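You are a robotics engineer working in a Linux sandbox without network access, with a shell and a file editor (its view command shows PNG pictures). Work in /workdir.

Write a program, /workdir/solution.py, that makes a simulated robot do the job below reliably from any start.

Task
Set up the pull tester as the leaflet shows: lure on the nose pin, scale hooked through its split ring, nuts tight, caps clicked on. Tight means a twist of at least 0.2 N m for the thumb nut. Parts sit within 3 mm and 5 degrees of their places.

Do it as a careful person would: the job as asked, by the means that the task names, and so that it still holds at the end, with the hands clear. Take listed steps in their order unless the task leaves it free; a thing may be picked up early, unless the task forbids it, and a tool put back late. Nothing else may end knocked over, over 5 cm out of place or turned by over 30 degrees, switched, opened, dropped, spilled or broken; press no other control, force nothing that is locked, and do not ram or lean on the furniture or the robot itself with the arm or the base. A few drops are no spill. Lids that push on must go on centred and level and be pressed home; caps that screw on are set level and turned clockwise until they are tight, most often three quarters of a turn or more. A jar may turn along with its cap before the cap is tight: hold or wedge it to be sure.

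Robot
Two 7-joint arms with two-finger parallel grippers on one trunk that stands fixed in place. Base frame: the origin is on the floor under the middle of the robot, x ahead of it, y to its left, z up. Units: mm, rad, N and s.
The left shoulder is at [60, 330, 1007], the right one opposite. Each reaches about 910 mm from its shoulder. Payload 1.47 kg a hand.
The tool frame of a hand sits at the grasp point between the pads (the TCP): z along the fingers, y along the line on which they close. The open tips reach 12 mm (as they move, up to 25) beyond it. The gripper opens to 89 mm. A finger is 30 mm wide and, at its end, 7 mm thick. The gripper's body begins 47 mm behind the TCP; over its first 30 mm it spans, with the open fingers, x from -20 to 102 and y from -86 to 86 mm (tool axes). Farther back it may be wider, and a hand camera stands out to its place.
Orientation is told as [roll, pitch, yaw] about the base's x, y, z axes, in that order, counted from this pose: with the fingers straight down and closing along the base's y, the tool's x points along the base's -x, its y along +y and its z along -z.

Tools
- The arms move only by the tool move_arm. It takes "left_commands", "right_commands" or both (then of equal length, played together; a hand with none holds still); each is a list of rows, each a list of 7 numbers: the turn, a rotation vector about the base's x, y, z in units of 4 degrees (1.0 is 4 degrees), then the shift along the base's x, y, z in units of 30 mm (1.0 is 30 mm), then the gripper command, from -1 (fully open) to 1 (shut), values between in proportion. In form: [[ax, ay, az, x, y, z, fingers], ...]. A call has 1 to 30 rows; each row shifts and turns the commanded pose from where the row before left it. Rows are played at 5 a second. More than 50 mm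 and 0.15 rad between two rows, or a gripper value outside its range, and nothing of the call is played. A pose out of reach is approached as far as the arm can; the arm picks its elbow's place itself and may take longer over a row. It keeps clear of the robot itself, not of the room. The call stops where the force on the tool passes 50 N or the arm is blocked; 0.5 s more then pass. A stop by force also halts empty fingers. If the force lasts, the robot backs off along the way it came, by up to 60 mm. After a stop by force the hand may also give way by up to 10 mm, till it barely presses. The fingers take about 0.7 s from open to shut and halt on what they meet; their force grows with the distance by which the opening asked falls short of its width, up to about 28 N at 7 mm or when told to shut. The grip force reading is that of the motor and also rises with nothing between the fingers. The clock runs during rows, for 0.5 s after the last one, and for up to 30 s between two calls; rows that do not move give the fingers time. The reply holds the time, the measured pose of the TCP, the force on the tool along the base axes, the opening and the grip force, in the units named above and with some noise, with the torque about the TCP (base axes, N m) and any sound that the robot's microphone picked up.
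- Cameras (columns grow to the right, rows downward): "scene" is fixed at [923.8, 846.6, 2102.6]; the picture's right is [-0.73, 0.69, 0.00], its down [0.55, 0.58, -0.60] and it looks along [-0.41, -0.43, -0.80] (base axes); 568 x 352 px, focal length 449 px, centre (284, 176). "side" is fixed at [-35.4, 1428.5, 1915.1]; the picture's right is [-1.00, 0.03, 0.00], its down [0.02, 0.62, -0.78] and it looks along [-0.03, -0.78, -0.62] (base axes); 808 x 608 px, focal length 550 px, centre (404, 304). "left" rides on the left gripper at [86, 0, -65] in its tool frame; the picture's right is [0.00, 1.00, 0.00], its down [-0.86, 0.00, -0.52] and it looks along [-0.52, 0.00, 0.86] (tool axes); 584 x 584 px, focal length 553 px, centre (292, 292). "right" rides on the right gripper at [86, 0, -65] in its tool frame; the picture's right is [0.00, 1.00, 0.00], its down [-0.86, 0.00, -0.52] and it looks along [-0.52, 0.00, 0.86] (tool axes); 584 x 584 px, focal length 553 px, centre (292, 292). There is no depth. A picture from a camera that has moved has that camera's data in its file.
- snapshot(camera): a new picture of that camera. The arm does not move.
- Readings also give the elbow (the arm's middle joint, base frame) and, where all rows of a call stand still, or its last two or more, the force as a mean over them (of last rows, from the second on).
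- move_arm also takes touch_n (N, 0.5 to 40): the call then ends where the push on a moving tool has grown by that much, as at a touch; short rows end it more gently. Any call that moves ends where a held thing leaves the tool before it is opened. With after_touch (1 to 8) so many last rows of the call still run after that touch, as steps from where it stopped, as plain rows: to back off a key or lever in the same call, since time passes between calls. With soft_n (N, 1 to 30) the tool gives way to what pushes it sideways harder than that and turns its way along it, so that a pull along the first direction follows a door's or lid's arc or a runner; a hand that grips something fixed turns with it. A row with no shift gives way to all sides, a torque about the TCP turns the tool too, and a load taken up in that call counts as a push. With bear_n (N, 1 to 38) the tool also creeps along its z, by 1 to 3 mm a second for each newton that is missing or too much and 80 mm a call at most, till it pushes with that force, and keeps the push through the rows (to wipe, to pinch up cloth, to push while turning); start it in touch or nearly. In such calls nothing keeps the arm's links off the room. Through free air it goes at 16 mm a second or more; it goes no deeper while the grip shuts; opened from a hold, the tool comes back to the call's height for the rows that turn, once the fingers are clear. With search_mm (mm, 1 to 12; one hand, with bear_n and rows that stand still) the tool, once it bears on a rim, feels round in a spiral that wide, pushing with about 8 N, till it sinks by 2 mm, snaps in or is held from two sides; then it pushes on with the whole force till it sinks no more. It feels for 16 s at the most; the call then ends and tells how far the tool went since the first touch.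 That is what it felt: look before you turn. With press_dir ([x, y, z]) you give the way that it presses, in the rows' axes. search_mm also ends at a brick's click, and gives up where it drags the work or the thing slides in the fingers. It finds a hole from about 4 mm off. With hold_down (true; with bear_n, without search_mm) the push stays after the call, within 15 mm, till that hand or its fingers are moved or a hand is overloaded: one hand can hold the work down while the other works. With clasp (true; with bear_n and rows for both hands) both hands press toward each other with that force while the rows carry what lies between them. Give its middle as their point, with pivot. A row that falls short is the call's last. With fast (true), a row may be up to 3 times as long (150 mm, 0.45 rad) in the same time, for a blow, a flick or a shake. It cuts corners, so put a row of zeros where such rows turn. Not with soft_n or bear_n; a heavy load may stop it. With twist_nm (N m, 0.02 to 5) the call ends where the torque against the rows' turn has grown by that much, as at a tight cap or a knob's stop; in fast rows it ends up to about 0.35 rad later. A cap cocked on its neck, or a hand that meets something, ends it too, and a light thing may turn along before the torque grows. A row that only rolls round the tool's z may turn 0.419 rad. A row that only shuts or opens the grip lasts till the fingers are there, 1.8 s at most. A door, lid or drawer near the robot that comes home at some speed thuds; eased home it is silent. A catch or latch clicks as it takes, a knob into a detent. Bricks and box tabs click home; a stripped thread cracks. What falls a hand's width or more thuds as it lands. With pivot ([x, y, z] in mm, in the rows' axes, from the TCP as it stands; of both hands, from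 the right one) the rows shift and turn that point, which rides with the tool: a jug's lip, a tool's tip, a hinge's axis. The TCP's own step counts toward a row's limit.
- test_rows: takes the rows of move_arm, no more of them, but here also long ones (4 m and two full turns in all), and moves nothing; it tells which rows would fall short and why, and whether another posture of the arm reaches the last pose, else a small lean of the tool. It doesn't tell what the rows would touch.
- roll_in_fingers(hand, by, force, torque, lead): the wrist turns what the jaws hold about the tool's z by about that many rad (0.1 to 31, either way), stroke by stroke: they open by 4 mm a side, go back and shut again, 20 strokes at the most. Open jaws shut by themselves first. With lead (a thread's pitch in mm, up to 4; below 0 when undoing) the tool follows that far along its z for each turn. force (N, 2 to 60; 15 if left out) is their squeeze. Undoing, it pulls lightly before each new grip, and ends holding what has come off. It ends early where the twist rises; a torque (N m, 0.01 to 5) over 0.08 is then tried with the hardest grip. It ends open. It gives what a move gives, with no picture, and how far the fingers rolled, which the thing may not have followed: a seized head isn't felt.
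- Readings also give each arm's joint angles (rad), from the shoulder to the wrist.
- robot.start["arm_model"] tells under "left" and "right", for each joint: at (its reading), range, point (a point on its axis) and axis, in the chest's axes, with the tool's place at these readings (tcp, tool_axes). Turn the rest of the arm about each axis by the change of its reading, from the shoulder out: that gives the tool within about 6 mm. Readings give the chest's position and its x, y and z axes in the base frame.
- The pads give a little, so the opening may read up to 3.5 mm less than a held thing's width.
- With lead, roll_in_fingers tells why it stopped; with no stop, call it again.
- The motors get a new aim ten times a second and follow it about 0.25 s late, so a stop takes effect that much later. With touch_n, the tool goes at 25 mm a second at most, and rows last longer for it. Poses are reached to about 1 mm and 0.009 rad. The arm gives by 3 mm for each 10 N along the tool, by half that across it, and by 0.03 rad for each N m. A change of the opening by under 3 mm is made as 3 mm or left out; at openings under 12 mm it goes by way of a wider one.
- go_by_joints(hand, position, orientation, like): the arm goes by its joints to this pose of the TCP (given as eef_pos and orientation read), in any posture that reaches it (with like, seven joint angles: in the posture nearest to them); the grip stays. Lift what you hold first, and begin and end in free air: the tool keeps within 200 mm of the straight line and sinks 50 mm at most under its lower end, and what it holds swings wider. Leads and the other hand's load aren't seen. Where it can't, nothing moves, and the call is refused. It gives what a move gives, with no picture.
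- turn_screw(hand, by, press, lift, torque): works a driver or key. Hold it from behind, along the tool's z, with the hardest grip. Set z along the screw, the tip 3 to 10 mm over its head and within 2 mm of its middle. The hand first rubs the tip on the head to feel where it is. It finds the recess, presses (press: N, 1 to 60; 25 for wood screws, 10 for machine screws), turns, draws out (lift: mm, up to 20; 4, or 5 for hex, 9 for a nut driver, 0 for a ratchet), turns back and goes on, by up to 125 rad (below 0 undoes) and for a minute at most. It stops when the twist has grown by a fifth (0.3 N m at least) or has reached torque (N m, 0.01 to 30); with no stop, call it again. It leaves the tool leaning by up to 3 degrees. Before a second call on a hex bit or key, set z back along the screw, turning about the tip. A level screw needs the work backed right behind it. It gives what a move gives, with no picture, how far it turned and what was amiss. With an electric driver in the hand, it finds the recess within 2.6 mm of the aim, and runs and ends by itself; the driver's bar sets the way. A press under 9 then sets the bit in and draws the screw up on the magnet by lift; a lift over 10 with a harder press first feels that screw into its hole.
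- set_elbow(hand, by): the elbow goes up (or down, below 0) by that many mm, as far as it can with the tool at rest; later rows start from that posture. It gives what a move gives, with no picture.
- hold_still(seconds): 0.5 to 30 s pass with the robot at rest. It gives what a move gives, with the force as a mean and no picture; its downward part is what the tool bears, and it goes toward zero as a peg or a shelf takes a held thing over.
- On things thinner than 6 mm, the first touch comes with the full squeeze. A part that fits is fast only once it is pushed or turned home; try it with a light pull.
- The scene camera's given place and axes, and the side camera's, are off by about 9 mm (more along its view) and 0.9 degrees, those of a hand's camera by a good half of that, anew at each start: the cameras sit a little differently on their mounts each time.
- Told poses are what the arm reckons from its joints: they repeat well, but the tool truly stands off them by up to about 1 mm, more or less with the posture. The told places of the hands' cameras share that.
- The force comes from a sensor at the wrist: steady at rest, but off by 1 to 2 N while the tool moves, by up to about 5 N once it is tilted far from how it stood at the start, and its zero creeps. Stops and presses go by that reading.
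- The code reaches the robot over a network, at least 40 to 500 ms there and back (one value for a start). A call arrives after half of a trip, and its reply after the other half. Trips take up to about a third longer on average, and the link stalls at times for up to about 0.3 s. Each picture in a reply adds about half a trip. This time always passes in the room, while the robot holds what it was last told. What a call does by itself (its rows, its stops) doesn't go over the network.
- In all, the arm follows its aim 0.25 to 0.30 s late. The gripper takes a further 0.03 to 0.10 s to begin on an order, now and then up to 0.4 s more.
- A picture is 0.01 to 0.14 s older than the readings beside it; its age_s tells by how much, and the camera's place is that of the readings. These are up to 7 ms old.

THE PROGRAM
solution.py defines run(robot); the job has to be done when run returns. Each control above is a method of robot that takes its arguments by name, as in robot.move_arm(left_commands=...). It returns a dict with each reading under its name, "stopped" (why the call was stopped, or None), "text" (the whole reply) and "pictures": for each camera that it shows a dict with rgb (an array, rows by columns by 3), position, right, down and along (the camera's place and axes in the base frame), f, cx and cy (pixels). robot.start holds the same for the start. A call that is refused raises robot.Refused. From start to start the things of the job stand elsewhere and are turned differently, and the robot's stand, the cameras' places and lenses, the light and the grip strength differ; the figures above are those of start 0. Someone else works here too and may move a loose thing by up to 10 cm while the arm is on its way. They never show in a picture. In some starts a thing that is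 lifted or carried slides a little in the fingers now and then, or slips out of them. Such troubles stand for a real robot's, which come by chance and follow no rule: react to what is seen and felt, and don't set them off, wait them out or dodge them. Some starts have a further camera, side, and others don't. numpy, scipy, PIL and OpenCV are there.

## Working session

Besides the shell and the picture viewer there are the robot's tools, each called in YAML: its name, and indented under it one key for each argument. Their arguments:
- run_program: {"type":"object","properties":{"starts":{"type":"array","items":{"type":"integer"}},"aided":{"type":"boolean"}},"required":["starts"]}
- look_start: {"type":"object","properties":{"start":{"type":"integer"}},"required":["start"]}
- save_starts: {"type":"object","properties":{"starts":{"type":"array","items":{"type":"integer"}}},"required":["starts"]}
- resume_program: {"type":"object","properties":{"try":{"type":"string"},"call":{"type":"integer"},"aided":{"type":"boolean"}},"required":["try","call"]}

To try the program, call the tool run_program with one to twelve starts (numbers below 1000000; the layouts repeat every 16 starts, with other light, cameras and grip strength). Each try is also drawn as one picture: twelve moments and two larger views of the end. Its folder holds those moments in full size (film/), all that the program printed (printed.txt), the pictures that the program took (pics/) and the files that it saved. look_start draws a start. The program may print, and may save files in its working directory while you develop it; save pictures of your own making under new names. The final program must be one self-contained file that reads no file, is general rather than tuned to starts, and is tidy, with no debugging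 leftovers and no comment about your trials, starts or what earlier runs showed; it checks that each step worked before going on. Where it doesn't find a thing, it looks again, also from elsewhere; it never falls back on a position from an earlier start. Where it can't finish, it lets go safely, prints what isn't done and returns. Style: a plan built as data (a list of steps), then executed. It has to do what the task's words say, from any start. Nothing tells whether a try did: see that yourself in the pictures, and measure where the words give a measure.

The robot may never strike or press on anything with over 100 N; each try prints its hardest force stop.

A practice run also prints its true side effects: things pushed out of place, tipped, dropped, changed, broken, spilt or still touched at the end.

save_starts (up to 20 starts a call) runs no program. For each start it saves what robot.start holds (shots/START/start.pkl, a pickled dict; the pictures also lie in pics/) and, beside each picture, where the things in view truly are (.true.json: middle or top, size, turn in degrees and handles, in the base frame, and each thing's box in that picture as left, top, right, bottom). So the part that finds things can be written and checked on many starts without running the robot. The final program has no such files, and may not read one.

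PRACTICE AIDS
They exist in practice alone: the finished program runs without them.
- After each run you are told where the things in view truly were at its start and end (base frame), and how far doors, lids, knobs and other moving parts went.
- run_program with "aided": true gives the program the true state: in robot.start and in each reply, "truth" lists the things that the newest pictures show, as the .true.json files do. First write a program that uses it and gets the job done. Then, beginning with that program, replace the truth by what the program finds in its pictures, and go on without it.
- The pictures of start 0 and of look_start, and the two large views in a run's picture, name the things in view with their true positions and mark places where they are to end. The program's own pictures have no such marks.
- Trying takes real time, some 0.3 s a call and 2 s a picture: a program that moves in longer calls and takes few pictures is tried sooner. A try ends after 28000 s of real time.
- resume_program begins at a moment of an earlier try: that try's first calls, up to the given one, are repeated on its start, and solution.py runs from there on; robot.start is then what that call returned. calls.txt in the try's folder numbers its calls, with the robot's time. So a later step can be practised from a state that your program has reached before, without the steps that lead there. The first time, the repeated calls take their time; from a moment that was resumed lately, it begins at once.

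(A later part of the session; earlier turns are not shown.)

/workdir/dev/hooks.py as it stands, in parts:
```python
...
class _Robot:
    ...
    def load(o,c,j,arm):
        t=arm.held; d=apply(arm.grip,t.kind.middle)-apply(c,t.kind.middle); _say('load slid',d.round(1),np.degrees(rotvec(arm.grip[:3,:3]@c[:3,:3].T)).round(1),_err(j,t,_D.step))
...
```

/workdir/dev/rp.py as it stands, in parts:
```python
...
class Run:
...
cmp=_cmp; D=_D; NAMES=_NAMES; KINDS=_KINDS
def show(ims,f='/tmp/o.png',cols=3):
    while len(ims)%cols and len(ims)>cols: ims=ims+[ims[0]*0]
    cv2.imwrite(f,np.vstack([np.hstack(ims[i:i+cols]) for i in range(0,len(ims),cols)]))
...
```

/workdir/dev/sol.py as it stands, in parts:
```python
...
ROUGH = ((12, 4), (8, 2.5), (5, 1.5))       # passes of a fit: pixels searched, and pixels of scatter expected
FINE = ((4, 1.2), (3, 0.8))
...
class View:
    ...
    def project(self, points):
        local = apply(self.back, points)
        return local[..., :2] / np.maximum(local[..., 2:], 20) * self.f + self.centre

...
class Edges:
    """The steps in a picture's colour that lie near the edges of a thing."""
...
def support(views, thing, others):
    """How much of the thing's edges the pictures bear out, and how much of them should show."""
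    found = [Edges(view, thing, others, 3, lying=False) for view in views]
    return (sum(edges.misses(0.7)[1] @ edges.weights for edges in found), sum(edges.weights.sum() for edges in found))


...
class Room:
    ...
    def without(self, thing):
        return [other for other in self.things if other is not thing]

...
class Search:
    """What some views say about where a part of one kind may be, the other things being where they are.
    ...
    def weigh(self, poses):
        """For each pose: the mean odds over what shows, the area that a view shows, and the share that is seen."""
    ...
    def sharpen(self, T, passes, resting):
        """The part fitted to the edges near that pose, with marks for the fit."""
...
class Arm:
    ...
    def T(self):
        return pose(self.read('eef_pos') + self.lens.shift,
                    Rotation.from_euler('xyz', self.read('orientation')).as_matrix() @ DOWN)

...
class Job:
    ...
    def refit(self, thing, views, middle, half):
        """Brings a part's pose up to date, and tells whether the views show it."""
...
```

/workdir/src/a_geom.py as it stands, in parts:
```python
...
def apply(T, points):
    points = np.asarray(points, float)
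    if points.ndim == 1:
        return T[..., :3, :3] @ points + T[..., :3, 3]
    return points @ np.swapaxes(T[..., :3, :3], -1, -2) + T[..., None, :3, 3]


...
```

```bash
cd /workdir; head -14 runs/021_start99/mylog.txt | cut -c1-200; awk '/===== pivot cap/{f=1} f{print}' runs/021_start99/mylog.txt | cut -c1-190 | head -150
```

```text
0 0s 1c cwd /workdir/runs/021_start99 [374.0, 116.7, 1070.5]
60 112s 82c found cradle [755. 276. 754.] 2.0/0.65
60 112s 82c found scale [ 781. -289.  768.] 1.2/0.71
60 112s 82c found lever [ 636. -280.  756.] 1.2/0.66
60 112s 82c found bridge [563. 204. 760.] 1.8/0.72
60 112s 82c found lure [533.  86. 748.] 0.7/0.69
60 112s 82c found guard [ 620. -154.  780.] 1.0/0.65
60 112s 82c found post [625.  -9. 779.] 1.9/0.66
60 112s 82c found post [ 537. -217.  769.] 1.6/0.68
60 112s 82c found thumb nut [677. 276. 757.] 1.2/0.75
60 112s 82c found thumb nut [596.  37. 758.] 1.2/0.70
60 112s 82c found peg cap [ 880. -297.  746.] 1.4/0.74
60 112s 82c found pivot cap [ 765. -339.  750.] 1.2/0.61
60 112s 82c lens [array([ 3.3, -1.7, -2.5, -3. ,  4. ,  7.6, -0.3, -0.5,  0.5]), array([-4.3,  0.8, -3.5, -7.3, -3.4, -7.9,  0.3,  0.5, -0.5])] bed [755.49  -5.7  763.24] missing []
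452 1016s 156c  ===== pivot cap
459 1029s 166c  refit pivot cap at [ 777.2 -356.6  758.6] tilt 90.0 /0 err [ 241.2 -251.6   10.6] dyaw 0 BAD moved 23.1
459 1029s 170c  SETBACK no grasp fits the pivot cap where it lies
465 1052s 177c  LOST pivot cap [ 777. -357.  759.]
468 1063s 182c  refit pivot cap at [ 764.6 -340.1  746.7] tilt 86.8 /0 err [ 228.6 -235.1   -1.3] dyaw 0 BAD moved 24.6
475 1080s 188c  refit pivot cap at [ 768.1 -339.7  743.4] tilt 66.9 /0 err [ 232.1 -234.7   -4.6] dyaw 0 BAD moved 5.0
475 1080s 190c  SETBACK no grasp fits the pivot cap where it lies
481 1097s 195c  refit pivot cap at [ 767.8 -339.7  749. ] tilt 55.2 /0 err [ 231.8 -234.7    1. ] dyaw 0 BAD moved 5.5
481 1097s 198c  SETBACK the pivot cap can be neither gripped nor pushed free
487 1113s 202c  refit pivot cap at [ 764.8 -338.4  750.7] tilt 79.1 /0 err [ 228.8 -233.4    2.7] dyaw 0 BAD moved 3.8
487 1113s 205c  SETBACK no grasp fits the pivot cap where it lies
494 1130s 213c  LOST pivot cap [ 764. -338.  751.]
497 1142s 226c  refit pivot cap at [ 768.4 -340.3  748. ] tilt 53.7 /0 err [ 232.4 -235.3   -0. ] dyaw 0 BAD moved 5.0
504 1166s 231c  refit pivot cap at [ 767.7 -340.6  743.6] tilt 68.1 /0 err [ 231.7 -235.6   -4.4] dyaw 0 BAD moved 4.3
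504 1166s 233c  SETBACK no grasp fits the pivot cap where it lies
512 1187s 236c  refit pivot cap at [ 765.3 -339.8  744.9] tilt 116.6 /0 err [ 229.3 -234.8   -3.1] dyaw 0 BAD moved 2.4
512 1187s 238c  SETBACK the pivot cap can be neither gripped nor pushed free
520 1207s 242c  refit pivot cap at [ 767.1 -341.6  744.4] tilt 70.2 /0 err [ 231.1 -236.6   -3.6] dyaw 0 BAD moved 2.2
520 1207s 244c  SETBACK no grasp fits the pivot cap where it lies
526 1221s 248c  refit pivot cap at [ 765.8 -339.5  745.9] tilt 76.3 /0 err [ 229.8 -234.5   -2.1] dyaw 0 BAD moved 2.9
526 1221s 250c  SETBACK no grasp fits the pivot cap where it lies
526 1221s 250c  FAILED pivot cap dev: too many setbacks
526 1221s 250c  ===== scale
533 1237s 251c  bed moved [-0.3   0.77 -0.13 -0.1 ] now [755.34  -6.16 763.39]
533 1237s 254c  refit scale at [ 780.9 -285.2  765.5] tilt 0.1 /0 err [ 0.9  0.8 -0.5] dyaw 0 moved 0.7
533 1237s 260c  carry right w 28 lean 31>30 tip [0.  4.1 1.6] last
545 1274s 261c  load slid [0.4 0.1 0.5] [ 0.2 -0.2 -0.3] off [ 0.   0.5 25.2] [-0.4 -0.3  0.5]
549 1282s 262c  load slid [ 0.1  0.  -0.1] [ 0.6 -0.3  0.2] off [0.  0.5 0.4] [-0.3  0.6 -0. ]
558 1299s 267c  refit scale at [755.6 -52.  787.3] tilt 0.1 /0 err [ 0.6  1.  -0.7] dyaw -0 moved 1.2
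558 1299s 267c  sits? off [-0.3  0.8  1.5] [ 0.1  0.  -0.1]
558 1299s 267c  ===== peg cap
564 1315s 271c  refit peg cap at [ 880.9 -296.7  747.2] tilt 0.0 /0 err [ 0.9  1.3 -0.8] dyaw 0 moved 0.8
564 1315s 271c  FORGOT pivot cap at [ 765.8 -339.5  745.9] tilt 76.3 /0 err [ 229.8 -234.5   -2.1] dyaw 0 BAD
564 1315s 279c  carry right w 19 lean -30>-30 tip [ 3.8  0.  10.5] last
577 1357s 281c  load slid [-0.1 -0.   0.1] [ 0.  -0.8 -0. ] off [ 0.5 -0.1 18.6] [ 0.  -0.7 -0. ]
577 1357s 281c  bed moved [-0.19  1.25 -0.21  0.11] now [755.64  -5.26 763.26]
581 1364s 281c  load slid [ 0.1  0.1 -0.3] [-0.1 -0.6  0.1] off [-0.1 -0.4  2.4] [-0.2 -0.7 -0. ]
582 1369s 282c    > heard: snap
584 1374s 282c  SWEEP ['pivot cap']
619 1433s 311c  found pivot cap [ 536. -104.  747.] 1.6/0.77
625 1468s 313c  bed moved [-0.18 -1.38  0.33 -0.04] now [755.59  -6.54 763.58]
625 1468s 313c  refit peg cap at [ 755.8 -136.5  803.8] tilt 0.2 /0 err [ 0.8  0.5 -0.2] dyaw 0 moved 1.0
625 1468s 314c  sits? off [0.6 0.1 1.2] [-0.2 -0.2 -0. ]
625 1468s 314c  PRESS
631 1486s 314c    > 
639 1499s 316c  refit peg cap at [ 756.2 -136.5  803.6] tilt 0.6 /0 err [ 0.2  0.5 -0.4] dyaw 0 moved 0.5
639 1499s 316c  sits? off [0.6 0.1 1.1] [-0.  -0.6  0. ]
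639 1499s 316c  ===== left post
645 1509s 319c  refit post at [626.2  -9.8 779.3] tilt 0.0 /0 err [ 0.2  0.2 -0.7] dyaw -1 moved 1.8
645 1509s 320c  carry left w 15.8 lean 10>10 tip [ 2.2  0.  21.4] last
651 1526s 321c  confirm True [ 0.1  1.  -0.2]
659 1545s 322c  load slid [-0.4 -0.2 -0.2] [ 0.5 -0.4 -0. ] off [-0.8  0.1 20.9] [ 0.3  0.6 -0.1]
659 1545s 322c  bed moved [ 0.03  0.85 -0.18 -0.05] now [755.95  -5.87 763.3 ]
663 1552s 322c  load slid [-0.2 -0.2  0.1] [ 0.2  0.3 -0.1] off [-0.4 -0.6  8.2] [ 0.4 -0.8  0.2]
665 1555s 323c  load slid [-0.3 -0.   0.3] [-0.6  0.1 -0.4] off [ 0.3 -0.4 20.9] [-0.2 -0.9  0.5]
669 1562s 323c  load slid [ 0.1 -0.1  0.2] [-0.1  0.5 -0.1] off [-0.1 -0.3  8.2] [-0.2 -0.2  0.1]
671 1564s 323c  load slid [-0.4  0.1  0.1] [-0.1 -0.4 -0.1] off [-1.1 -1.3 21. ] [-0.3  0.1  0.1]
675 1571s 324c  load slid [-0.3 -0.   0.1] [-0.  -0.3 -0.1] off [-0.1 -1.2  9.6] [0.1 0.4 0.1]
677 1574s 324c  load slid [0.  0.1 0.2] [ 0.   0.4 -0.1] off [ 0.9 -2.1 20.7] [ 0.1 -0.2  0.2]
681 1581s 325c  load slid [-0.  -0.   0.2] [ 0.2  0.2 -0.1] off [-0.5 -0.3  7.4] [-0.2 -0.2 -0.1]
682 1583s 325c  SETBACK the left post does not go into its place
687 1594s 325c  load slid [-0.1  0.   0.1] [-0.2 -0.   0.2] off [-93.6 -63.1   5.8] [-0.3  0.  -0.8]
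697 1613s 327c  FIND BED
697 1613s 327c  SWEEP []
729 1667s 344c  bed moved [  0.41 -13.42  -0.47   0.43] now [755.97  -6.24 762.81]
729 1667s 345c  bed now bed at [756.   -6.2 780.8] tilt 0.0 /0 err [-0.   0.8 -1.2] dyaw 0
729 1667s 347c  refit post at [628.  -10.1 779.6] tilt 0.1 /0 err [ 1.   0.9 -0.4] dyaw 0 moved 2.4
729 1667s 348c  carry left w 15.8 lean 10>10 tip [ 2.2  0.  21.4] last
743 1716s 350c  load slid [-0.4 -0.3  0.6] [ 0.3  0.3 -0.5] off [-0.8  0.7 19.9] [ 0.3 -0.3  0.6]
747 1723s 350c  load slid [-0.1 -0.2  0.2] [-0.   0.2 -0.2] off [-0.1  0.3 -0.8] [-0.3 -0.3  0.3]
756 1738s 351c  bed moved [0.05 0.73 0.01 0.  ] now [755.8   -5.15 763.17]
756 1738s 353c  refit post at [719.6  52.5 793.5] tilt 0.9 /0 err [ 0.6  0.5 -0.5] dyaw 0 moved 1.4
756 1738s 353c  sits? off [-0.1 -1.6  0.4] [-0.6  0.7 -0.8]
756 1738s 353c  ===== right post
762 1749s 355c  refit post at [ 537.2 -217.1  769.4] tilt 0.2 /0 err [ 1.2  0.9 -0.6] dyaw -0 moved 0.7
762 1749s 356c  carry right w 15.8 lean 10>10 tip [-0.8  0.  29.3] last
768 1764s 357c  confirm True [-0.8 -0.  -0.8]
776 1784s 358c  load slid [ 0.  -0.2 -0.1] [-0.3 -0.2 -0.6] off [ 0.4 -0.4 21. ] [ 0.7 -0.3  0.8]
776 1784s 358c  bed moved [ 0.21 -1.58  0.14 -0.01] now [756.01  -6.73 763.31]
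780 1792s 358c  load slid [ 0. -0. -0.] [ 0.1  0.  -0.2] off [-0.1  0.1 -0.5] [-0.1  0.1 -0.2]
789 1807s 361c  refit post at [720.2 -21.9 793.4] tilt 0.1 /0 err [ 0.2  1.1 -0.6] dyaw 0 moved 0.6
789 1807s 361c  sits? off [ 0.1  0.3 -0. ] [ 0.  -0.  -0.8]
789 1807s 361c  ===== guard
795 1818s 362c  bed moved [ 0.53  0.2  -0.23  0.09] now [756.59  -6.61 763.22]
795 1818s 362c  refit guard at [ 621.2 -154.5  780.2] tilt 0.1 /0 err [ 0.2  0.5 -0.8] dyaw 0 moved 0.5
795 1818s 364c  carry left w 3.7 lean -30>-30 tip [ 0.  -3.1 44.7] last
809 1848s 365c  load slid [ 5.2  0.3 -4.5] [0.  0.3 0.3] off [ 0.   7.2 55.2] [ 0.4 -0.1 -0.3]
809 1848s 365c  bed moved [-0.7  -1.74  0.27 -0.01] now [755.89  -8.35 763.49]
811 1851s 366c  load slid [ 0.2  0.1 -0.3] [-0.   0.2 -0.2] off [ 0.7  0.2 51.1] [ 0.1 -0.2 -0.1]
815 1859s 366c  load slid [ 0.4  0.1 -0.2] [-0.1 -0.1 -0. ] off [ 0.7  5.2 46.2] [-1.4 -0.1 -0.2]
817 1862s 366c  load slid [ 0.2  0.  -0.2] [-0.  0. -0.] off [ 0.   6.5 50.2] [-1.   0.1  0. ]
819 1865s 367c  load slid [ 0.2 -0.1 -0.1] [ 0.1 -0.   0.1] off [-0.6 -1.4 51.4] [ 0.   0.2 -0.1]
823 1873s 367c  load slid [ 0.1  0.1 -0.2] [-0.   0.2 -0.1] off [ 0.   1.9 45.9] [-2.4  0.1 -0.1]
824 1876s 367c  SETBACK the guard does not go into its place
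829 1886s 368c  load slid [-0.2 -0.   0.3] [-0.  -0.4  0.2] off [ -98.8 -166.8   -8.4] [-0.4 -0.4 -0.6]
839 1905s 369c  bed moved [ 0.09  2.77  0.06 -0.25] now [756.02  -6.26 763.43]
839 1905s 369c  FIND BED
839 1905s 369c  SWEEP []
871 1960s 384c  bed moved [  0.61 -14.03  -0.33   0.48] now [755.94  -6.27 762.98]
871 1960s 384c  bed now bed at [755.9  -6.3 781. ] tilt 0.0 /0 err [-0.1  0.7 -1. ] dyaw 0
871 1960s 385c  refit guard at [ 621.1 -160.9  780.2] tilt 0.1 /0 err [ 1.1  1.1 -0.8] dyaw -0 moved 6.9
871 1960s 386c   ===== left post
877 1982s 387c   bed moved [ 0.42 -0.44  0.56 -0.01] now [756.37  -6.72 763.54]
877 1982s 390c   refit post at [720.   52.3 793.5] tilt 0.0 /0 err [ 1.   0.3 -0.5] dyaw 0 moved 1.5
877 1982s 390c   sits? off [-0.2 -0.2 -0.1] [-0.   0.  -0.7]
877 1982s 390c   ===== right post
883 1994s 394c   refit post at [720.6 -21.7 793.4] tilt 0.0 /0 err [ 0.6  1.3 -0.6] dyaw -0 moved 0.3
883 1994s 394c   sits? off [ 0.3  0.3 -0.1] [-0.  -0.  -0.3]
889 2006s 395c  bed moved [ 0.51 -0.05 -0.28  0.07] now [756.69  -6.73 763.21]
889 2006s 395c  refit guard at [ 620.7 -161.4  780.2] tilt 0.0 /0 err [ 0.7  0.6 -0.8] dyaw 0 moved 0.7
889 2006s 396c  carry left w 3.7 lean -30>-30 tip [ 0.  -3.1 44.7] last
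903 2037s 399c  load slid [ 6.1  0.1 -4.7] [ 0.2 -0.8  0.6] off [ 0.1  7.5 54.7] [-1.  -0.1 -0.5]
903 2037s 400c  bed moved [-0.86 -1.97  0.31 -0.02] now [755.84  -8.7  763.52]
905 2040s 400c  load slid [-0.  -0.1 -0.4] [0.1 0.4 0.1] off [ 0.4  0.6 52. ] [ 0.7 -0.3 -0.1]
909 2049s 400c  load slid [-0.1  0.   0.2] [ 0.  -0.2 -0.1] off [ 0.4  3.2 47.3] [-0.2  0.1  0. ]
911 2052s 401c  load slid [ 0.3  0.1 -0.1] [-0.1 -0.  -0.1] off [ 0.1  3.3 52.2] [-0.   0.1 -0. ]
915 2059s 401c  load slid [ 0.3  0.1 -0.5] [-0.1  0.3 -0.1] off [ 1.  -0.1 52.4] [ 7.4 -0.3  0.2]
915 2059s 402c  bed moved [-0.22  0.58 -0.12 -0.09] now [755.67  -7.95 763.27]
917 2061s 402c  load slid [ 0.4  0.  -0.2] [ 0.  -0.2  0. ] off [ 1.2 -0.5 54.2] [ 7.2 -0.3  0.3]
918 2064s 402c  SETBACK the guard does not go into its place
923 2074s 403c  load slid [0.1 0.  0.3] [ 0.  -0.2  0.2] off [ -99.  -175.1   -8. ] [-0.5  0.1 -0.3]
934 2096s 405c  bed moved [ 0.23  3.69 -0.03 -0.15] now [755.97  -4.46 763.27]
934 2096s 405c  FIND BED
934 2096s 405c  SWEEP []
966 2149s 430c  bed moved [ -0.04 -13.92  -0.16  -0.07] now [755.8   -6.11 763.15]
966 2149s 431c  bed now bed at [755.8  -6.1 781.1] tilt 0.0 /0 err [-0.2  0.9 -0.9] dyaw 0
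966 2149s 433c  refit guard at [ 625.2 -168.3  782.1] tilt 1.4 /3 err [3.2 2.7 1.1] dyaw -0 BAD moved 7.6
966 2149s 433c   ===== left post
972 2181s 434c   bed moved [ 0.56 -0.43  0.24 -0.05] now [756.36  -6.54 763.38]
972 2181s 437c   refit post at [720.1  52.6 793.1] tilt 0.0 /0 err [ 1.1  0.6 -0.9] dyaw 0 moved 0.2
972 2181s 437c   sits? off [-0.2 -0.1 -0.3] [-0.   0.  -0.8]
972 2181s 437c   ===== right post
978 2195s 442c   refit post at [720.6 -21.6 793.1] tilt 0.0 /0 err [ 0.6  0.4 -0.9] dyaw 0 moved 0.3
978 2195s 442c   sits? off [ 0.4  0.5 -0.3] [-0.   0.   0.2]
984 2210s 443c  bed moved [-1.51  0.77  0.03  0.72] now [754.6   -5.98 763.4 ]
984 2210s 445c  refit guard at [ 622.9 -170.3  779.9] tilt 2.8 /3 err [ 0.9  0.7 -1.1] dyaw 1 moved 3.8
984 2210s 447c  carry left w 3.7 lean -30>-30 tip [ 0.  -0.9 51.6] last
998 2243s 449c  load slid [-0.2 -0.2 -1. ] [-0.   0.   0.8] off [-0.9  0.6 54.8] [ 0.   0.4 -0.6]
998 2243s 449c  bed moved [ 1.34 -2.99  0.19 -0.67] now [755.99  -8.95 763.59]
1003 2256s 450c  load slid [-0.  -0.3  0. ] [ 0.1 -0.4  0.3] off [-0.3  1.2  1.2] [ 0.4 -0.2 -0.2]
1003 2256s 450c  bed moved [ 0.31  0.42 -0.3   0.06] now [756.3   -8.53 763.3 ]
1013 2276s 452c  bed moved [-0.66  2.7  -0.37 -0.16] now [755.63  -5.83 762.92]
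1013 2276s 454c  refit guard at [719.6  16.4 807.6] tilt 0.2 /0 err [ 0.6  1.4 -1.4] dyaw 0 moved 2.9
1013 2276s 454c  sits? off [-0.1  0.  -0.3] [ 0.1 -0.1  0.6]
1013 2276s 454c  ===== lever
1021 2294s 455c  bed moved [ 1.32 -0.56  0.56 -0.07] now [756.95  -6.39 763.49]
1021 2294s 457c  refit lever at [ 730.7 -135.8  784.6] tilt 1.1 /0 err [ 1.7  1.2 -0.4] dyaw -0 moved 0.7
1021 2294s 457c  sits? off [-0.   1.1 -0.1] [-0.8  0.7 -0.9]
1021 2294s 457c  ===== scale
1027 2308s 462c  refit scale at [756.4 -52.3 787.1] tilt 0.1 /0 err [ 1.4  0.7 -0.9] dyaw -0 moved 0.3
```

```bash
cd /workdir; awk '/===== scale/{f=1} /===== peg cap/{exit} f{print}' runs/021_start102/mylog.txt | cut -c1-190 | head -80; grep -n "OBSTACLE" -A12 runs/021_start107/mylog.txt | cut -c1-190 | head -30
```

```text
493 966s 127c  ===== scale
499 977s 130c  refit scale at [ 771.5 -383.9  768.4] tilt 162.1 /17 err [2.5 1.1 8.4] dyaw 1 BAD moved 1.8
499 977s 203c  SETBACK no grasp takes the scale to its place
505 1014s 208c  refit scale at [ 771.2 -383.8  768.3] tilt 162.0 /17 err [2.2 1.2 8.3] dyaw 1 BAD moved 0.3
505 1014s 257c  SETBACK no grasp takes the scale to its place
511 1050s 262c  refit scale at [ 771.3 -383.9  768.2] tilt 162.6 /17 err [2.3 1.1 8.2] dyaw 0 BAD moved 0.1
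511 1050s 268c  SHOVE right lean 17 [[814.0, -370.0, 779.0], [785.0, -387.0, 779.0]] 
525 1088s 274c  refit scale at [ 756.2 -391.3  762.8] tilt 21.3 /22 err [ 1.2  0.7 -0.2] dyaw 0 moved 16.8
525 1088s 288c  carry right w 28 lean 40>50 tip [ 0.  -2.1 19.3] via [580.  90. 757.] tilt 0
535 1129s 289c  REFUSED go_by_joints it found no way there; nothing moved
540 1145s 289c  load slid [-0.8 -0.1  1.4] [ 0.2  0.8 -0.2] off [-126.   196.9   -6.7] [  -0.     1.3 -179.4]
550 1162s 293c  refit scale at [580.1  84.7 758.3] tilt 4.0 /3 err [0.1 0.7 0.3] dyaw 0 moved 1.5
550 1162s 294c  carry right w 28 lean -4>-0 tip [ 0. -0.  5.] last
554 1172s 295c  confirm True [-0.4 -0.6 -0.9]
562 1190s 296c  load slid [-0.2 -0.3 -0.1] [-0.9 -0.  -0.2] off [ 0.2  0.2 26.2] [0.1 0.9 0.2]
562 1190s 296c  bed moved [-0.35  0.08 -0.31  0.23] now [705.14 -55.3  763.61]
566 1197s 296c  load slid [-0.   0.1 -0.2] [-0.3 -0.5 -0. ] off [0.6 0.6 1.6] [0.8 0.5 0. ]
575 1211s 298c  bed moved [ 0.49 -0.2   0.15 -0.1 ] now [705.6  -55.79 763.85]
575 1211s 300c  refit scale at [ 706.2 -101.   794.6] tilt 179.9 /0 err [0.2 1.  6.6] dyaw 0 BAD moved 0.7
575 1211s 300c  sits? off [0.5 1.1 0.7] [   0.3 -180.    -0.1]
575 1211s 358c  SETBACK no grasp takes the scale to its place
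581 1248s 362c  refit scale at [ 706.1 -101.   786.6] tilt 0.0 /0 err [ 0.1  1.  -1.4] dyaw 0 moved 0.3
581 1248s 363c  sits? off [0.4 1.  0.4] [-0.   0.   0.2]
76:391 749s 107c  OBSTACLE scale [616. -45. 761.]
77-397 757s 113c  refit scale at [615.2 -49.5 758.5] tilt 3.0 /3 err [ 0.2 -0.5  0.5] dyaw -0 moved 1.3
78-397 757s 140c  carry left w 28 lean 3>0 tip [ 0. -0.  0.] last
79-409 813s 141c  load slid [0.1 0.  0.7] [-0.1  0.2 -0. ] off [-155.3  287.2   12.8] [ 0.6 -0.1 -0.8]
80-419 831s 144c  refit lever at [ 643.  -294.7  771.7] tilt 0.2 /0 err [-0.  -0.7  0.7] dyaw -0 moved 0.3
81-419 831s 147c  carry right w 19.7 lean 10>10 tip [5.3 0.  5.3] last
82-425 846s 148c  confirm True [-0.9  1.3  0.2]
83-433 864s 148c  load slid [-0.1  0.1 -0.1] [-0.  -0.4 -0.1] off [ 0.1 -0.2 30.4] [0.1 0.6 0.2]
84-433 864s 149c  bed moved [ 0.17  0.48 -0.36 -0.48] now [705.62  43.42 763.94]
85-437 870s 149c  load slid [-0.4  0.1  0.3] [-0.1 -0.2 -0.2] off [ 0.3 -0.5  1.8] [-0.6  0.1 -0.1]
86-437 870s 149c  bed moved [ 0.35 -0.09  0.05 -0.2 ] now [705.97  43.33 763.99]
87-446 882s 151c  bed moved [-0.73 -0.28  0.26  0.51] now [705.24  43.06 764.25]
88-446 882s 152c  refit lever at [678.4 -87.5 785. ] tilt 0.5 /0 err [ 0.4  0.5 -0. ] dyaw 0 moved 1.9
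```

```bash
cd /workdir; cat dev/ov.py; sed -n '/^66[0-9] /p' runs/021_start99/mycalls.txt | cut -c1-260; ./dev/x 300 <<'EOF'
from ov import *
r=Run('021_start99',530)
ims=[]
for n in (459,475,481):
    e,j,V,th=r.load('refit',n)
    ok=j.refit(th,V,*e['args']); s=Search(th.kind,V,j.room,j.room.without(th)); t=s.sharpen(th.T,FINE,False)
    print(n,ok,cmp(th),t.odds,t.borne,t.merit)
    for v in V:
        u,w=v.project(th.middle).astype(int); im=v.rgb[:,:,::-1].copy()
        for p in v.project(apply(th.T,Edges(v,th,j.room.things,3).points)): im[int(p[1]+.5),int(p[0]+.5)]=(0,255,0)
        ims.append(cv2.resize(cv2.copyMakeBorder(im,110,110,110,110,0)[w:w+220,u:u+220],None,fx=2,fy=2))
show(ims,cols=3)
EOF
```

```text
from rp import *
def ov(v,things,col=(0,255,0)):
    im=np.ascontiguousarray(v.rgb[...,::-1])
    for t in things:
        p,_,w=t.shape.edges(apply(inv(t.T),v.eye))
        for q in v.project(apply(t.T,p[w>0])): cv2.circle(im,tuple(int(x) for x in q),1,col,-1)
    return im
660 1547.8 mo l n1 {'touch_n': 6} [718.7, 54.0, 828.0] [0.009, 0.175, -3.139] F[-0.5, -0.2, 0.8] M[0.01, -0.05, 0.02] w16.0 27.7 
661 1550.6 mo l n11 {'touch_n': 4} [718.3, 53.0, 818.2] [0.005, 0.187, -3.14] F[-1.0, -0.1, 0.8] M[0.01, -0.06, 0.03] w16.0 28.1 stopped in row 9 (left hand): the force on the tool changed by as much as was asked; the commanded pose now lies on the row's line,
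662 1551.9 mo l n1  [718.3, 53.0, 817.9] [0.005, 0.187, -3.14] F[-0.5, 0.0, 0.8] M[0.0, -0.04, 0.02] w16.0 28.2 
664 1554.7 mo l n3  [719.2, 53.0, 831.0] [0.005, 0.187, -3.14] F[-0.4, -0.1, 0.8] M[-0.01, -0.04, 0.01] w16.0 27.6 
666 1557.3 mo l n1 {'touch_n': 6} [718.6, 53.8, 827.9] [0.003, 0.168, 3.135] F[-0.4, -0.2, 1.0] M[0.0, -0.03, 0.02] w16.0 28.3 
667 1560.3 mo l n13 {'touch_n': 4} [719.0, 53.0, 817.7] [0.003, 0.166, 3.133] F[-0.6, 0.1, 0.9] M[0.0, -0.07, 0.02] w16.0 27.8 stopped in row 10 (left hand): the force on the tool changed by as much as was asked; the commanded pose now lies on the row's line, 
668 1561.6 mo l n1  [719.0, 52.9, 818.5] [0.003, 0.166, 3.135] F[-0.8, 0.2, 1.2] M[0.04, -0.05, 0.03] w16.0 27.6 
459 True pivot cap at [ 777.2 -356.6  758.6] tilt 90.0 /0 err [ 241.2 -251.6   10.6] dyaw 0 BAD 0.235384879709041 0.4633295195344755 7.28503295388152
475 True pivot cap at [ 768.1 -339.7  743.4] tilt 66.9 /0 err [ 232.1 -234.7   -4.6] dyaw 0 BAD 1.1375559673603153 0.37509235833690807 3.255891729211675
481 True pivot cap at [ 767.8 -339.7  749. ] tilt 55.2 /0 err [ 231.8 -234.7    1. ] dyaw 0 BAD 1.1090919413050238 0.5099997456279218 4.013683539390949
```

View /tmp/o.png

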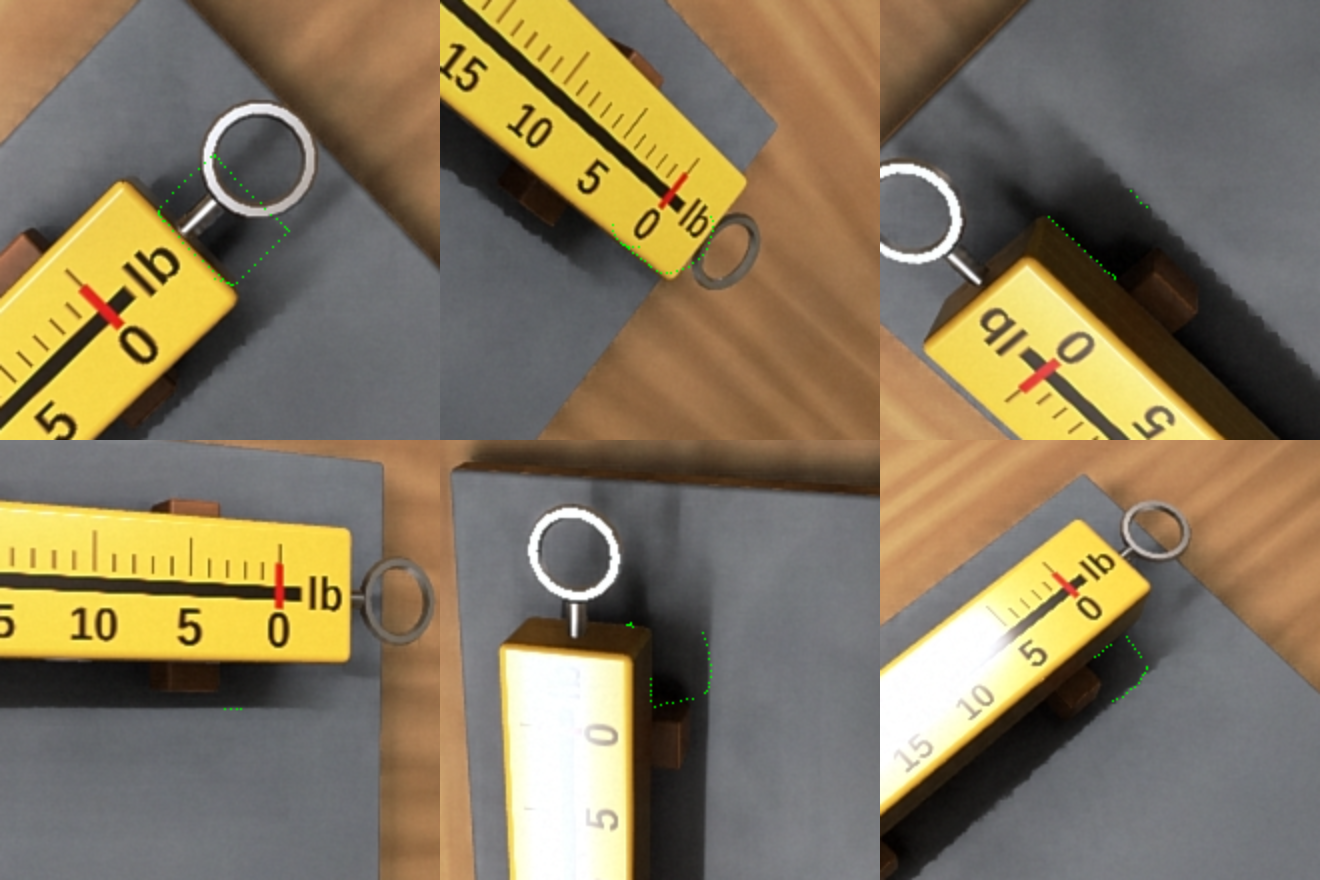

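```bash
cd /workdir; awk '/===== scale/{f=1} f{print}' runs/021_start102/mylog.txt | sed -n '22,80p' | grep -i "scale\|SHOVE\|=====" | cut -c1-190 | head -40; ./dev/x 300 <<'EOF'
from ov import *
r=Run('021_start102',600)
ims=[]
for n in (499,575,581):
    e,j,V,th=r.load('refit',n)
    ok=j.refit(th,V,*e['args']); s=Search(th.kind,V,j.room,j.room.without(th))
    print(n,ok,cmp(th))
    for tw in [np.eye(4)]+th.kind.twins:
      for rest in (False,True):
        t=s.sharpen(th.T@tw,ROUGH[1:]+FINE,rest); print('   ',rest,cmp(t),'odds %.2f borne %.2f merit %.1f'%(t.odds,t.borne,t.merit),np.round(support(V,t,j.room.without(th)),1), s.weigh(t.T)[1].round())
    for v in V:
        im=v.rgb[:,:,::-1].copy()
        for p in v.project(apply(th.T,Edges(v,th,j.room.things,3).points)): im[int(p[1]+.5),int(p[0]+.5)]=(0,255,0)
        ims.append(im)
show([ims[i] for i in (0,2,4,1,3,5)],cols=3)
EOF
```

```text
581 1248s 362c  refit scale at [ 706.1 -101.   786.6] tilt 0.0 /0 err [ 0.1  1.  -1.4] dyaw 0 moved 0.3
581 1248s 363c  ===== peg cap
629 1344s 376c  ===== left post
664 1411s 388c  ===== right post
699 1475s 397c  ===== guard
732 1540s 405c  ===== lever
738 1552s 407c  ===== scale
744 1561s 410c  refit scale at [ 706.7 -100.7  794.1] tilt 179.9 /0 err [0.7 1.3 6.1] dyaw 0 BAD moved 0.5
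744 1561s 448c  SETBACK no grasp takes the scale to its place
750 1598s 451c  refit scale at [ 706.9 -100.6  795.4] tilt 179.7 /0 err [0.9 1.4 7.4] dyaw 0 BAD moved 1.4
750 1598s 494c  SETBACK no grasp takes the scale to its place
756 1634s 498c  refit scale at [ 707.  -100.7  795.5] tilt 179.9 /0 err [1.  1.3 7.5] dyaw 0 BAD moved 0.1
756 1634s 498c  SETBACK the scale can be neither gripped nor pushed free
762 1644s 501c  refit scale at [ 707.  -100.8  795.2] tilt 179.8 /0 err [1.  1.2 7.2] dyaw 0 BAD moved 0.3
762 1644s 501c   ===== lever
499 True scale at [ 771.5 -383.9  768.4] tilt 162.1 /17 err [2.5 1.1 8.4] dyaw 1 BAD
    False scale at [ 771.9 -384.3  768.7] tilt 161.6 /17 err [2.9 0.7 8.7] dyaw 1 BAD odds 1.39 borne 0.63 merit 165.7 [406.4 641. ] 3373.0
    True scale at [ 771.5 -383.8  768.4] tilt 162.1 /17 err [2.5 1.2 8.4] dyaw 1 BAD odds 1.36 borne 0.63 merit 176.6 [407.2 641. ] 3384.0
    False scale at [ 775.3 -391.   759.4] tilt 17.5 /17 err [ 6.3 -6.  -0.6] dyaw -180 BAD odds 1.29 borne 0.49 merit 113.4 [316.3 644. ] 3407.0
    True scale at [ 775.9 -392.3  759.7] tilt 22.0 /17 err [ 6.9 -7.3 -0.3] dyaw 179 BAD odds 1.20 borne 0.33 merit 72.4 [236.2 711. ] 3496.0
    False scale at [ 769.1 -384.   761.3] tilt 18.2 /17 err [0.1 1.  1.3] dyaw 1 odds 1.14 borne 0.64 merit 159.6 [411.4 641. ] 3390.0
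    True scale at [ 769.2 -384.   761.1] tilt 17.9 /17 err [0.2 1.  1.1] dyaw 1 odds 1.14 borne 0.63 merit 169.3 [407.1 641. ] 3389.0
    False scale at [ 777.5 -390.9  766.7] tilt 162.5 /17 err [ 8.5 -5.9  6.7] dyaw -180 BAD odds 1.40 borne 0.49 merit 119.4 [313.6 641. ] 3411.0
    True scale at [ 777.6 -390.9  766.6] tilt 162.6 /17 err [ 8.6 -5.9  6.6] dyaw -180 BAD odds 1.41 borne 0.49 merit 129.8 [314.1 641. ] 3410.0
575 True scale at [ 706.2 -101.   794.6] tilt 179.9 /0 err [0.2 1.  6.6] dyaw 0 BAD
    False scale at [ 706.1 -100.9  795.3] tilt 179.3 /0 err [0.1 1.1 7.3] dyaw 0 BAD odds 1.31 borne 0.68 merit 176.1 [440.5 644. ] 3289.0
    True scale at [ 706.2 -101.   794.6] tilt 179.9 /0 err [0.2 1.  6.6] dyaw 0 BAD odds 1.35 borne 0.67 merit 191.1 [444. 659.] 3284.0
    False scale at [ 706.  -110.5  787.6] tilt 0.8 /0 err [-0.  -8.5 -0.4] dyaw -180 BAD odds 0.99 borne 0.55 merit 115.8 [328.9 603.5] 3301.0
    True scale at [ 705.9 -110.8  788.9] tilt 2.0 /0 err [-0.1 -8.8  0.9] dyaw -180 BAD odds 1.03 borne 0.47 merit 105.3 [292.8 620. ] 3319.0
    False scale at [ 706.1 -101.   787.6] tilt 0.3 /0 err [ 0.1  1.  -0.4] dyaw 0 odds 1.00 borne 0.69 merit 171.0 [457.4 659. ] 3297.0
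    True scale at [ 706.2 -101.   786.9] tilt 0.1 /0 err [ 0.2  1.  -1.1] dyaw 0 odds 0.99 borne 0.68 merit 180.3 [448.8 659. ] 3295.0
    False scale at [ 706.  -110.5  795.3] tilt 178.1 /0 err [ 0.  -8.5  7.3] dyaw -180 BAD odds 1.39 borne 0.52 merit 126.6 [327.7 630.5] 3302.0
    True scale at [ 706.  -109.   797.6] tilt 176.1 /0 err [ 0.  -7.   9.6] dyaw -180 BAD odds 1.29 borne 0.41 merit 95.4 [264.6 638. ] 3262.0
581 True scale at [ 706.1 -101.   786.6] tilt 0.0 /0 err [ 0.1  1.  -1.4] dyaw 0
    False scale at [ 706.  -100.9  787.7] tilt 0.7 /0 err [-0.   1.1 -0.3] dyaw 0 odds 1.36 borne 0.74 merit 187.3 [436.6 591. ] 3182.0
    True scale at [ 706.1 -101.   786.6] tilt 0.0 /0 err [ 0.1  1.  -1.4] dyaw 0 odds 1.30 borne 0.71 merit 190.1 [421.6 591. ] 3185.0
    False scale at [ 706.2 -110.5  795.3] tilt 179.8 /0 err [ 0.2 -8.5  7.3] dyaw -180 BAD odds 1.46 borne 0.54 merit 127.2 [303.3 559.5] 3182.0
    True scale at [ 706.4 -110.4  798.1] tilt 176.4 /0 err [ 0.4 -8.4 10.1] dyaw -180 BAD odds 1.40 borne 0.46 merit 109.4 [266.1 573. ] 3167.0
    False scale at [ 706.1 -101.   795.4] tilt 179.0 /0 err [0.1 1.  7.4] dyaw 0 BAD odds 1.35 borne 0.74 merit 179.1 [423.7 576. ] 3182.0
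    True scale at [ 706.1 -101.   794.3] tilt 180.0 /0 err [0.1 1.  6.3] dyaw 0 BAD odds 1.37 borne 0.70 merit 185.8 [414.9 591. ] 3183.0
    False scale at [ 706.2 -110.5  787.6] tilt 0.3 /0 err [ 0.2 -8.5 -0.4] dyaw -180 BAD odds 1.25 borne 0.57 merit 125.4 [303.4 534. ] 3183.0
    True scale at [ 706.6 -110.7  790.4] tilt 3.2 /0 err [ 0.6 -8.7  2.4] dyaw -180 BAD odds 1.30 borne 0.48 merit 113.8 [272.2 564. ] 3188.0
```

View /tmp/o.png

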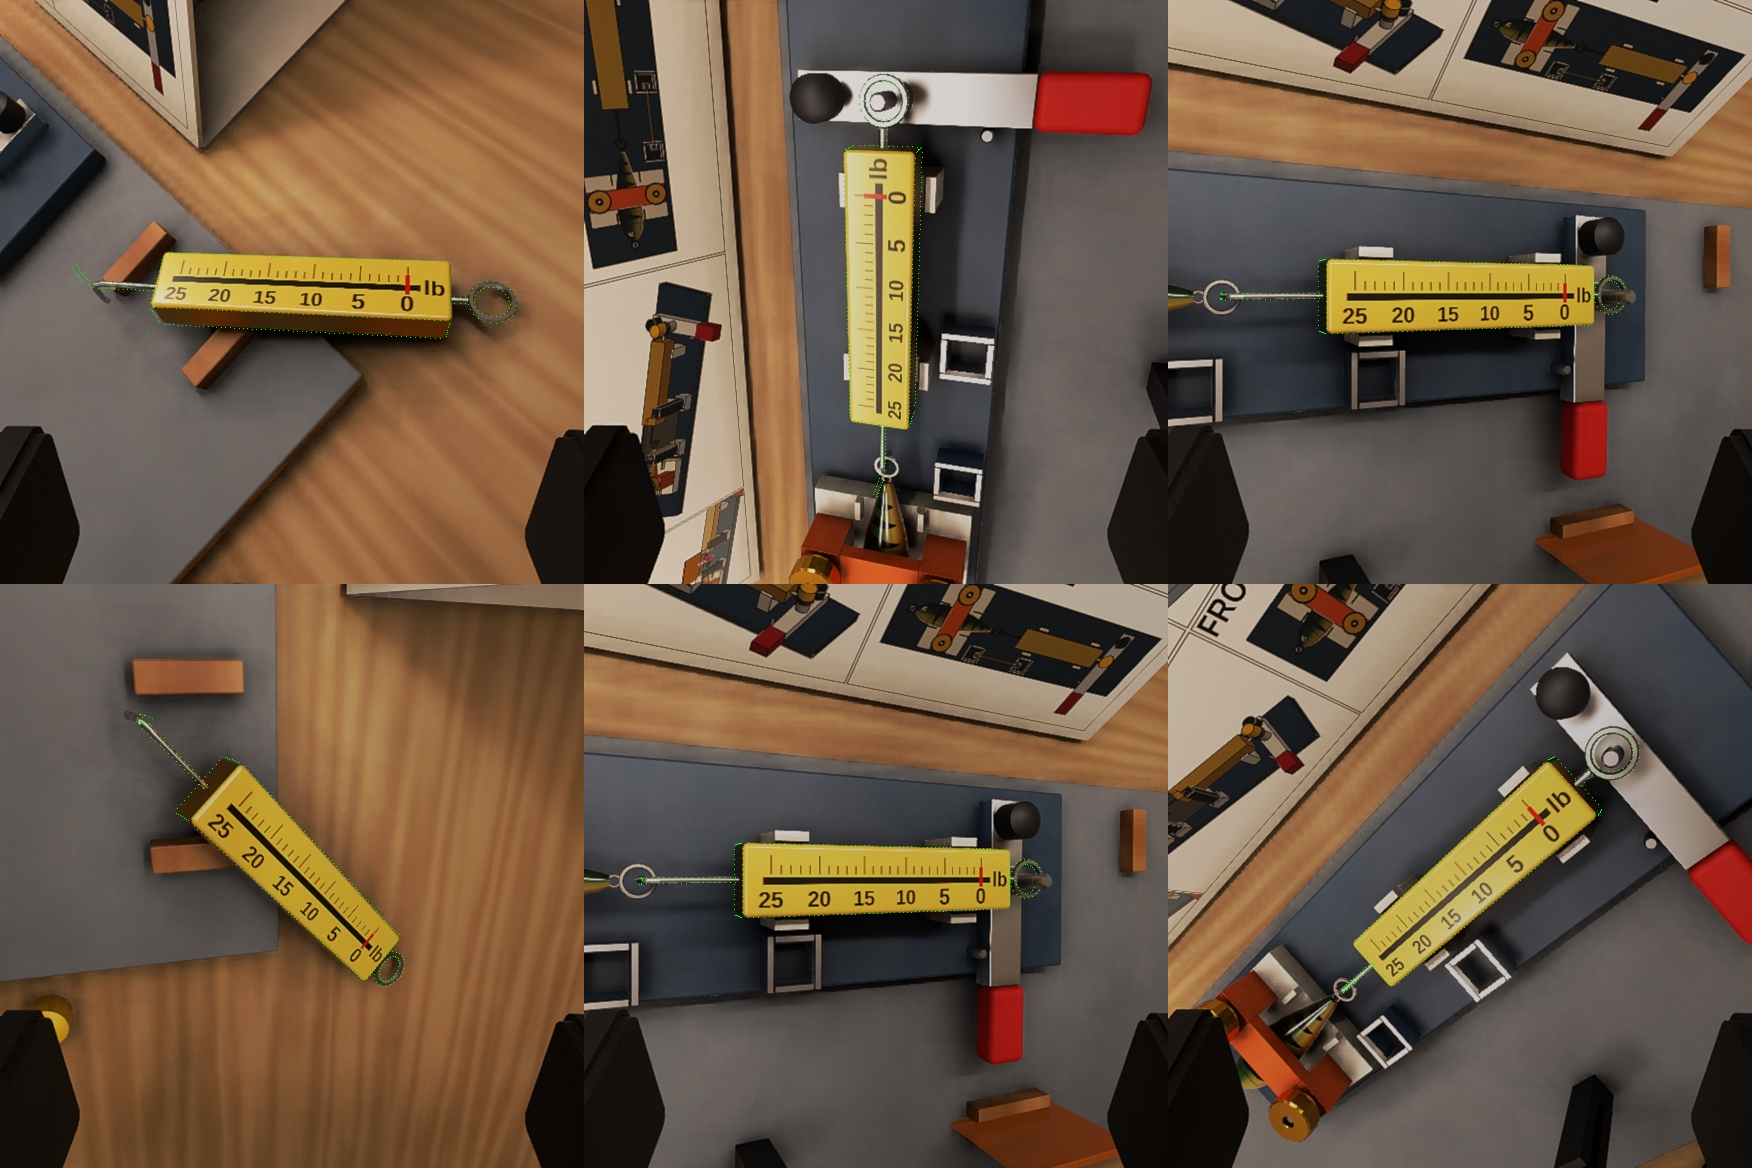

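```bash
cd /workdir; ./dev/x 300 <<'EOF'
ims=[];prof=[];pl=[]
for run,n in (('021_start102',581),('021_start99',558),('021_start99',533),('021_start107',397)):
    r=Run(run,n+5)
    e,j,V,th=r.load('refit',n)
    ok=j.refit(th,V,*e['args']); print(cmp(th))
    X,Y=np.meshgrid(np.arange(-17,17,.1),np.arange(-65,65,.1),indexing='ij')
    P=np.dstack([X,Y,0*X+16])
    for v in V:
        px=v.project(apply(th.T,P.reshape(-1,3))).reshape(X.shape+(2,))
        im=cv2.remap(v.rgb,np.float32(px),None,cv2.INTER_LINEAR); ims.append(im[:,:,::-1])
        g=im[...,0].astype(float)
        p=np.median(g[:,300:1000],1); lo=p[100:240].min(); hi=np.median(p[50:290]); d=np.flatnonzero(p[100:240]<(lo+hi)/2)
        c=(d.mean()+100); q=g[int(c)-3:int(c)+4].mean(0); dd=np.flatnonzero(q[50:-50]<(lo+hi)/2)+50
        edge=np.abs(np.gradient(p)); 
        print('line x',-17+(d[[0,-1]]+100)*.1,'y',-65+dd[[0,-1]]*.1,'face',-17+.1*edge[:70].argmax(),-17+.1*(270+edge[270:].argmax()))
cv2.imwrite('/tmp/o.png',cv2.resize(np.vstack([np.hstack(ims[i:i+2]) for i in range(0,8,2)]),None,fx=.5,fy=.5,interpolation=cv2.INTER_AREA))
EOF
```

```text
scale at [ 706.1 -101.   786.6] tilt 0.0 /0 err [ 0.1  1.  -1.4] dyaw 0
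line x [-1.5  1. ] y [-60.   54.2] face -13.9 14.0
line x [-1.7  1. ] y [-59.1  56.6] face -13.9 13.900000000000002
scale at [755.6 -52.  787.3] tilt 0.1 /0 err [ 0.6  1.  -0.7] dyaw -0
line x [-1.2  1.6] y [-60.   54.6] face -13.6 14.0
line x [-2.1  0.6] y [-59.4  55.7] face -14.0 13.700000000000003
scale at [ 780.9 -285.2  765.5] tilt 0.1 /0 err [ 0.9  0.8 -0.5] dyaw 0
line x [-1.2  1.4] y [-60.   51.2] face -13.6 14.0
line x [-1.9  0.8] y [-59.   55.7] face -14.1 13.600000000000001
scale at [615.2 -49.5 758.5] tilt 3.0 /3 err [ 0.2 -0.5  0.5] dyaw -0
line x [-1.1  1.4] y [-59.4  55.3] face -13.8 13.600000000000001
line x [-1.8  0.7] y [-60.   54.9] face -13.9 13.700000000000003
```

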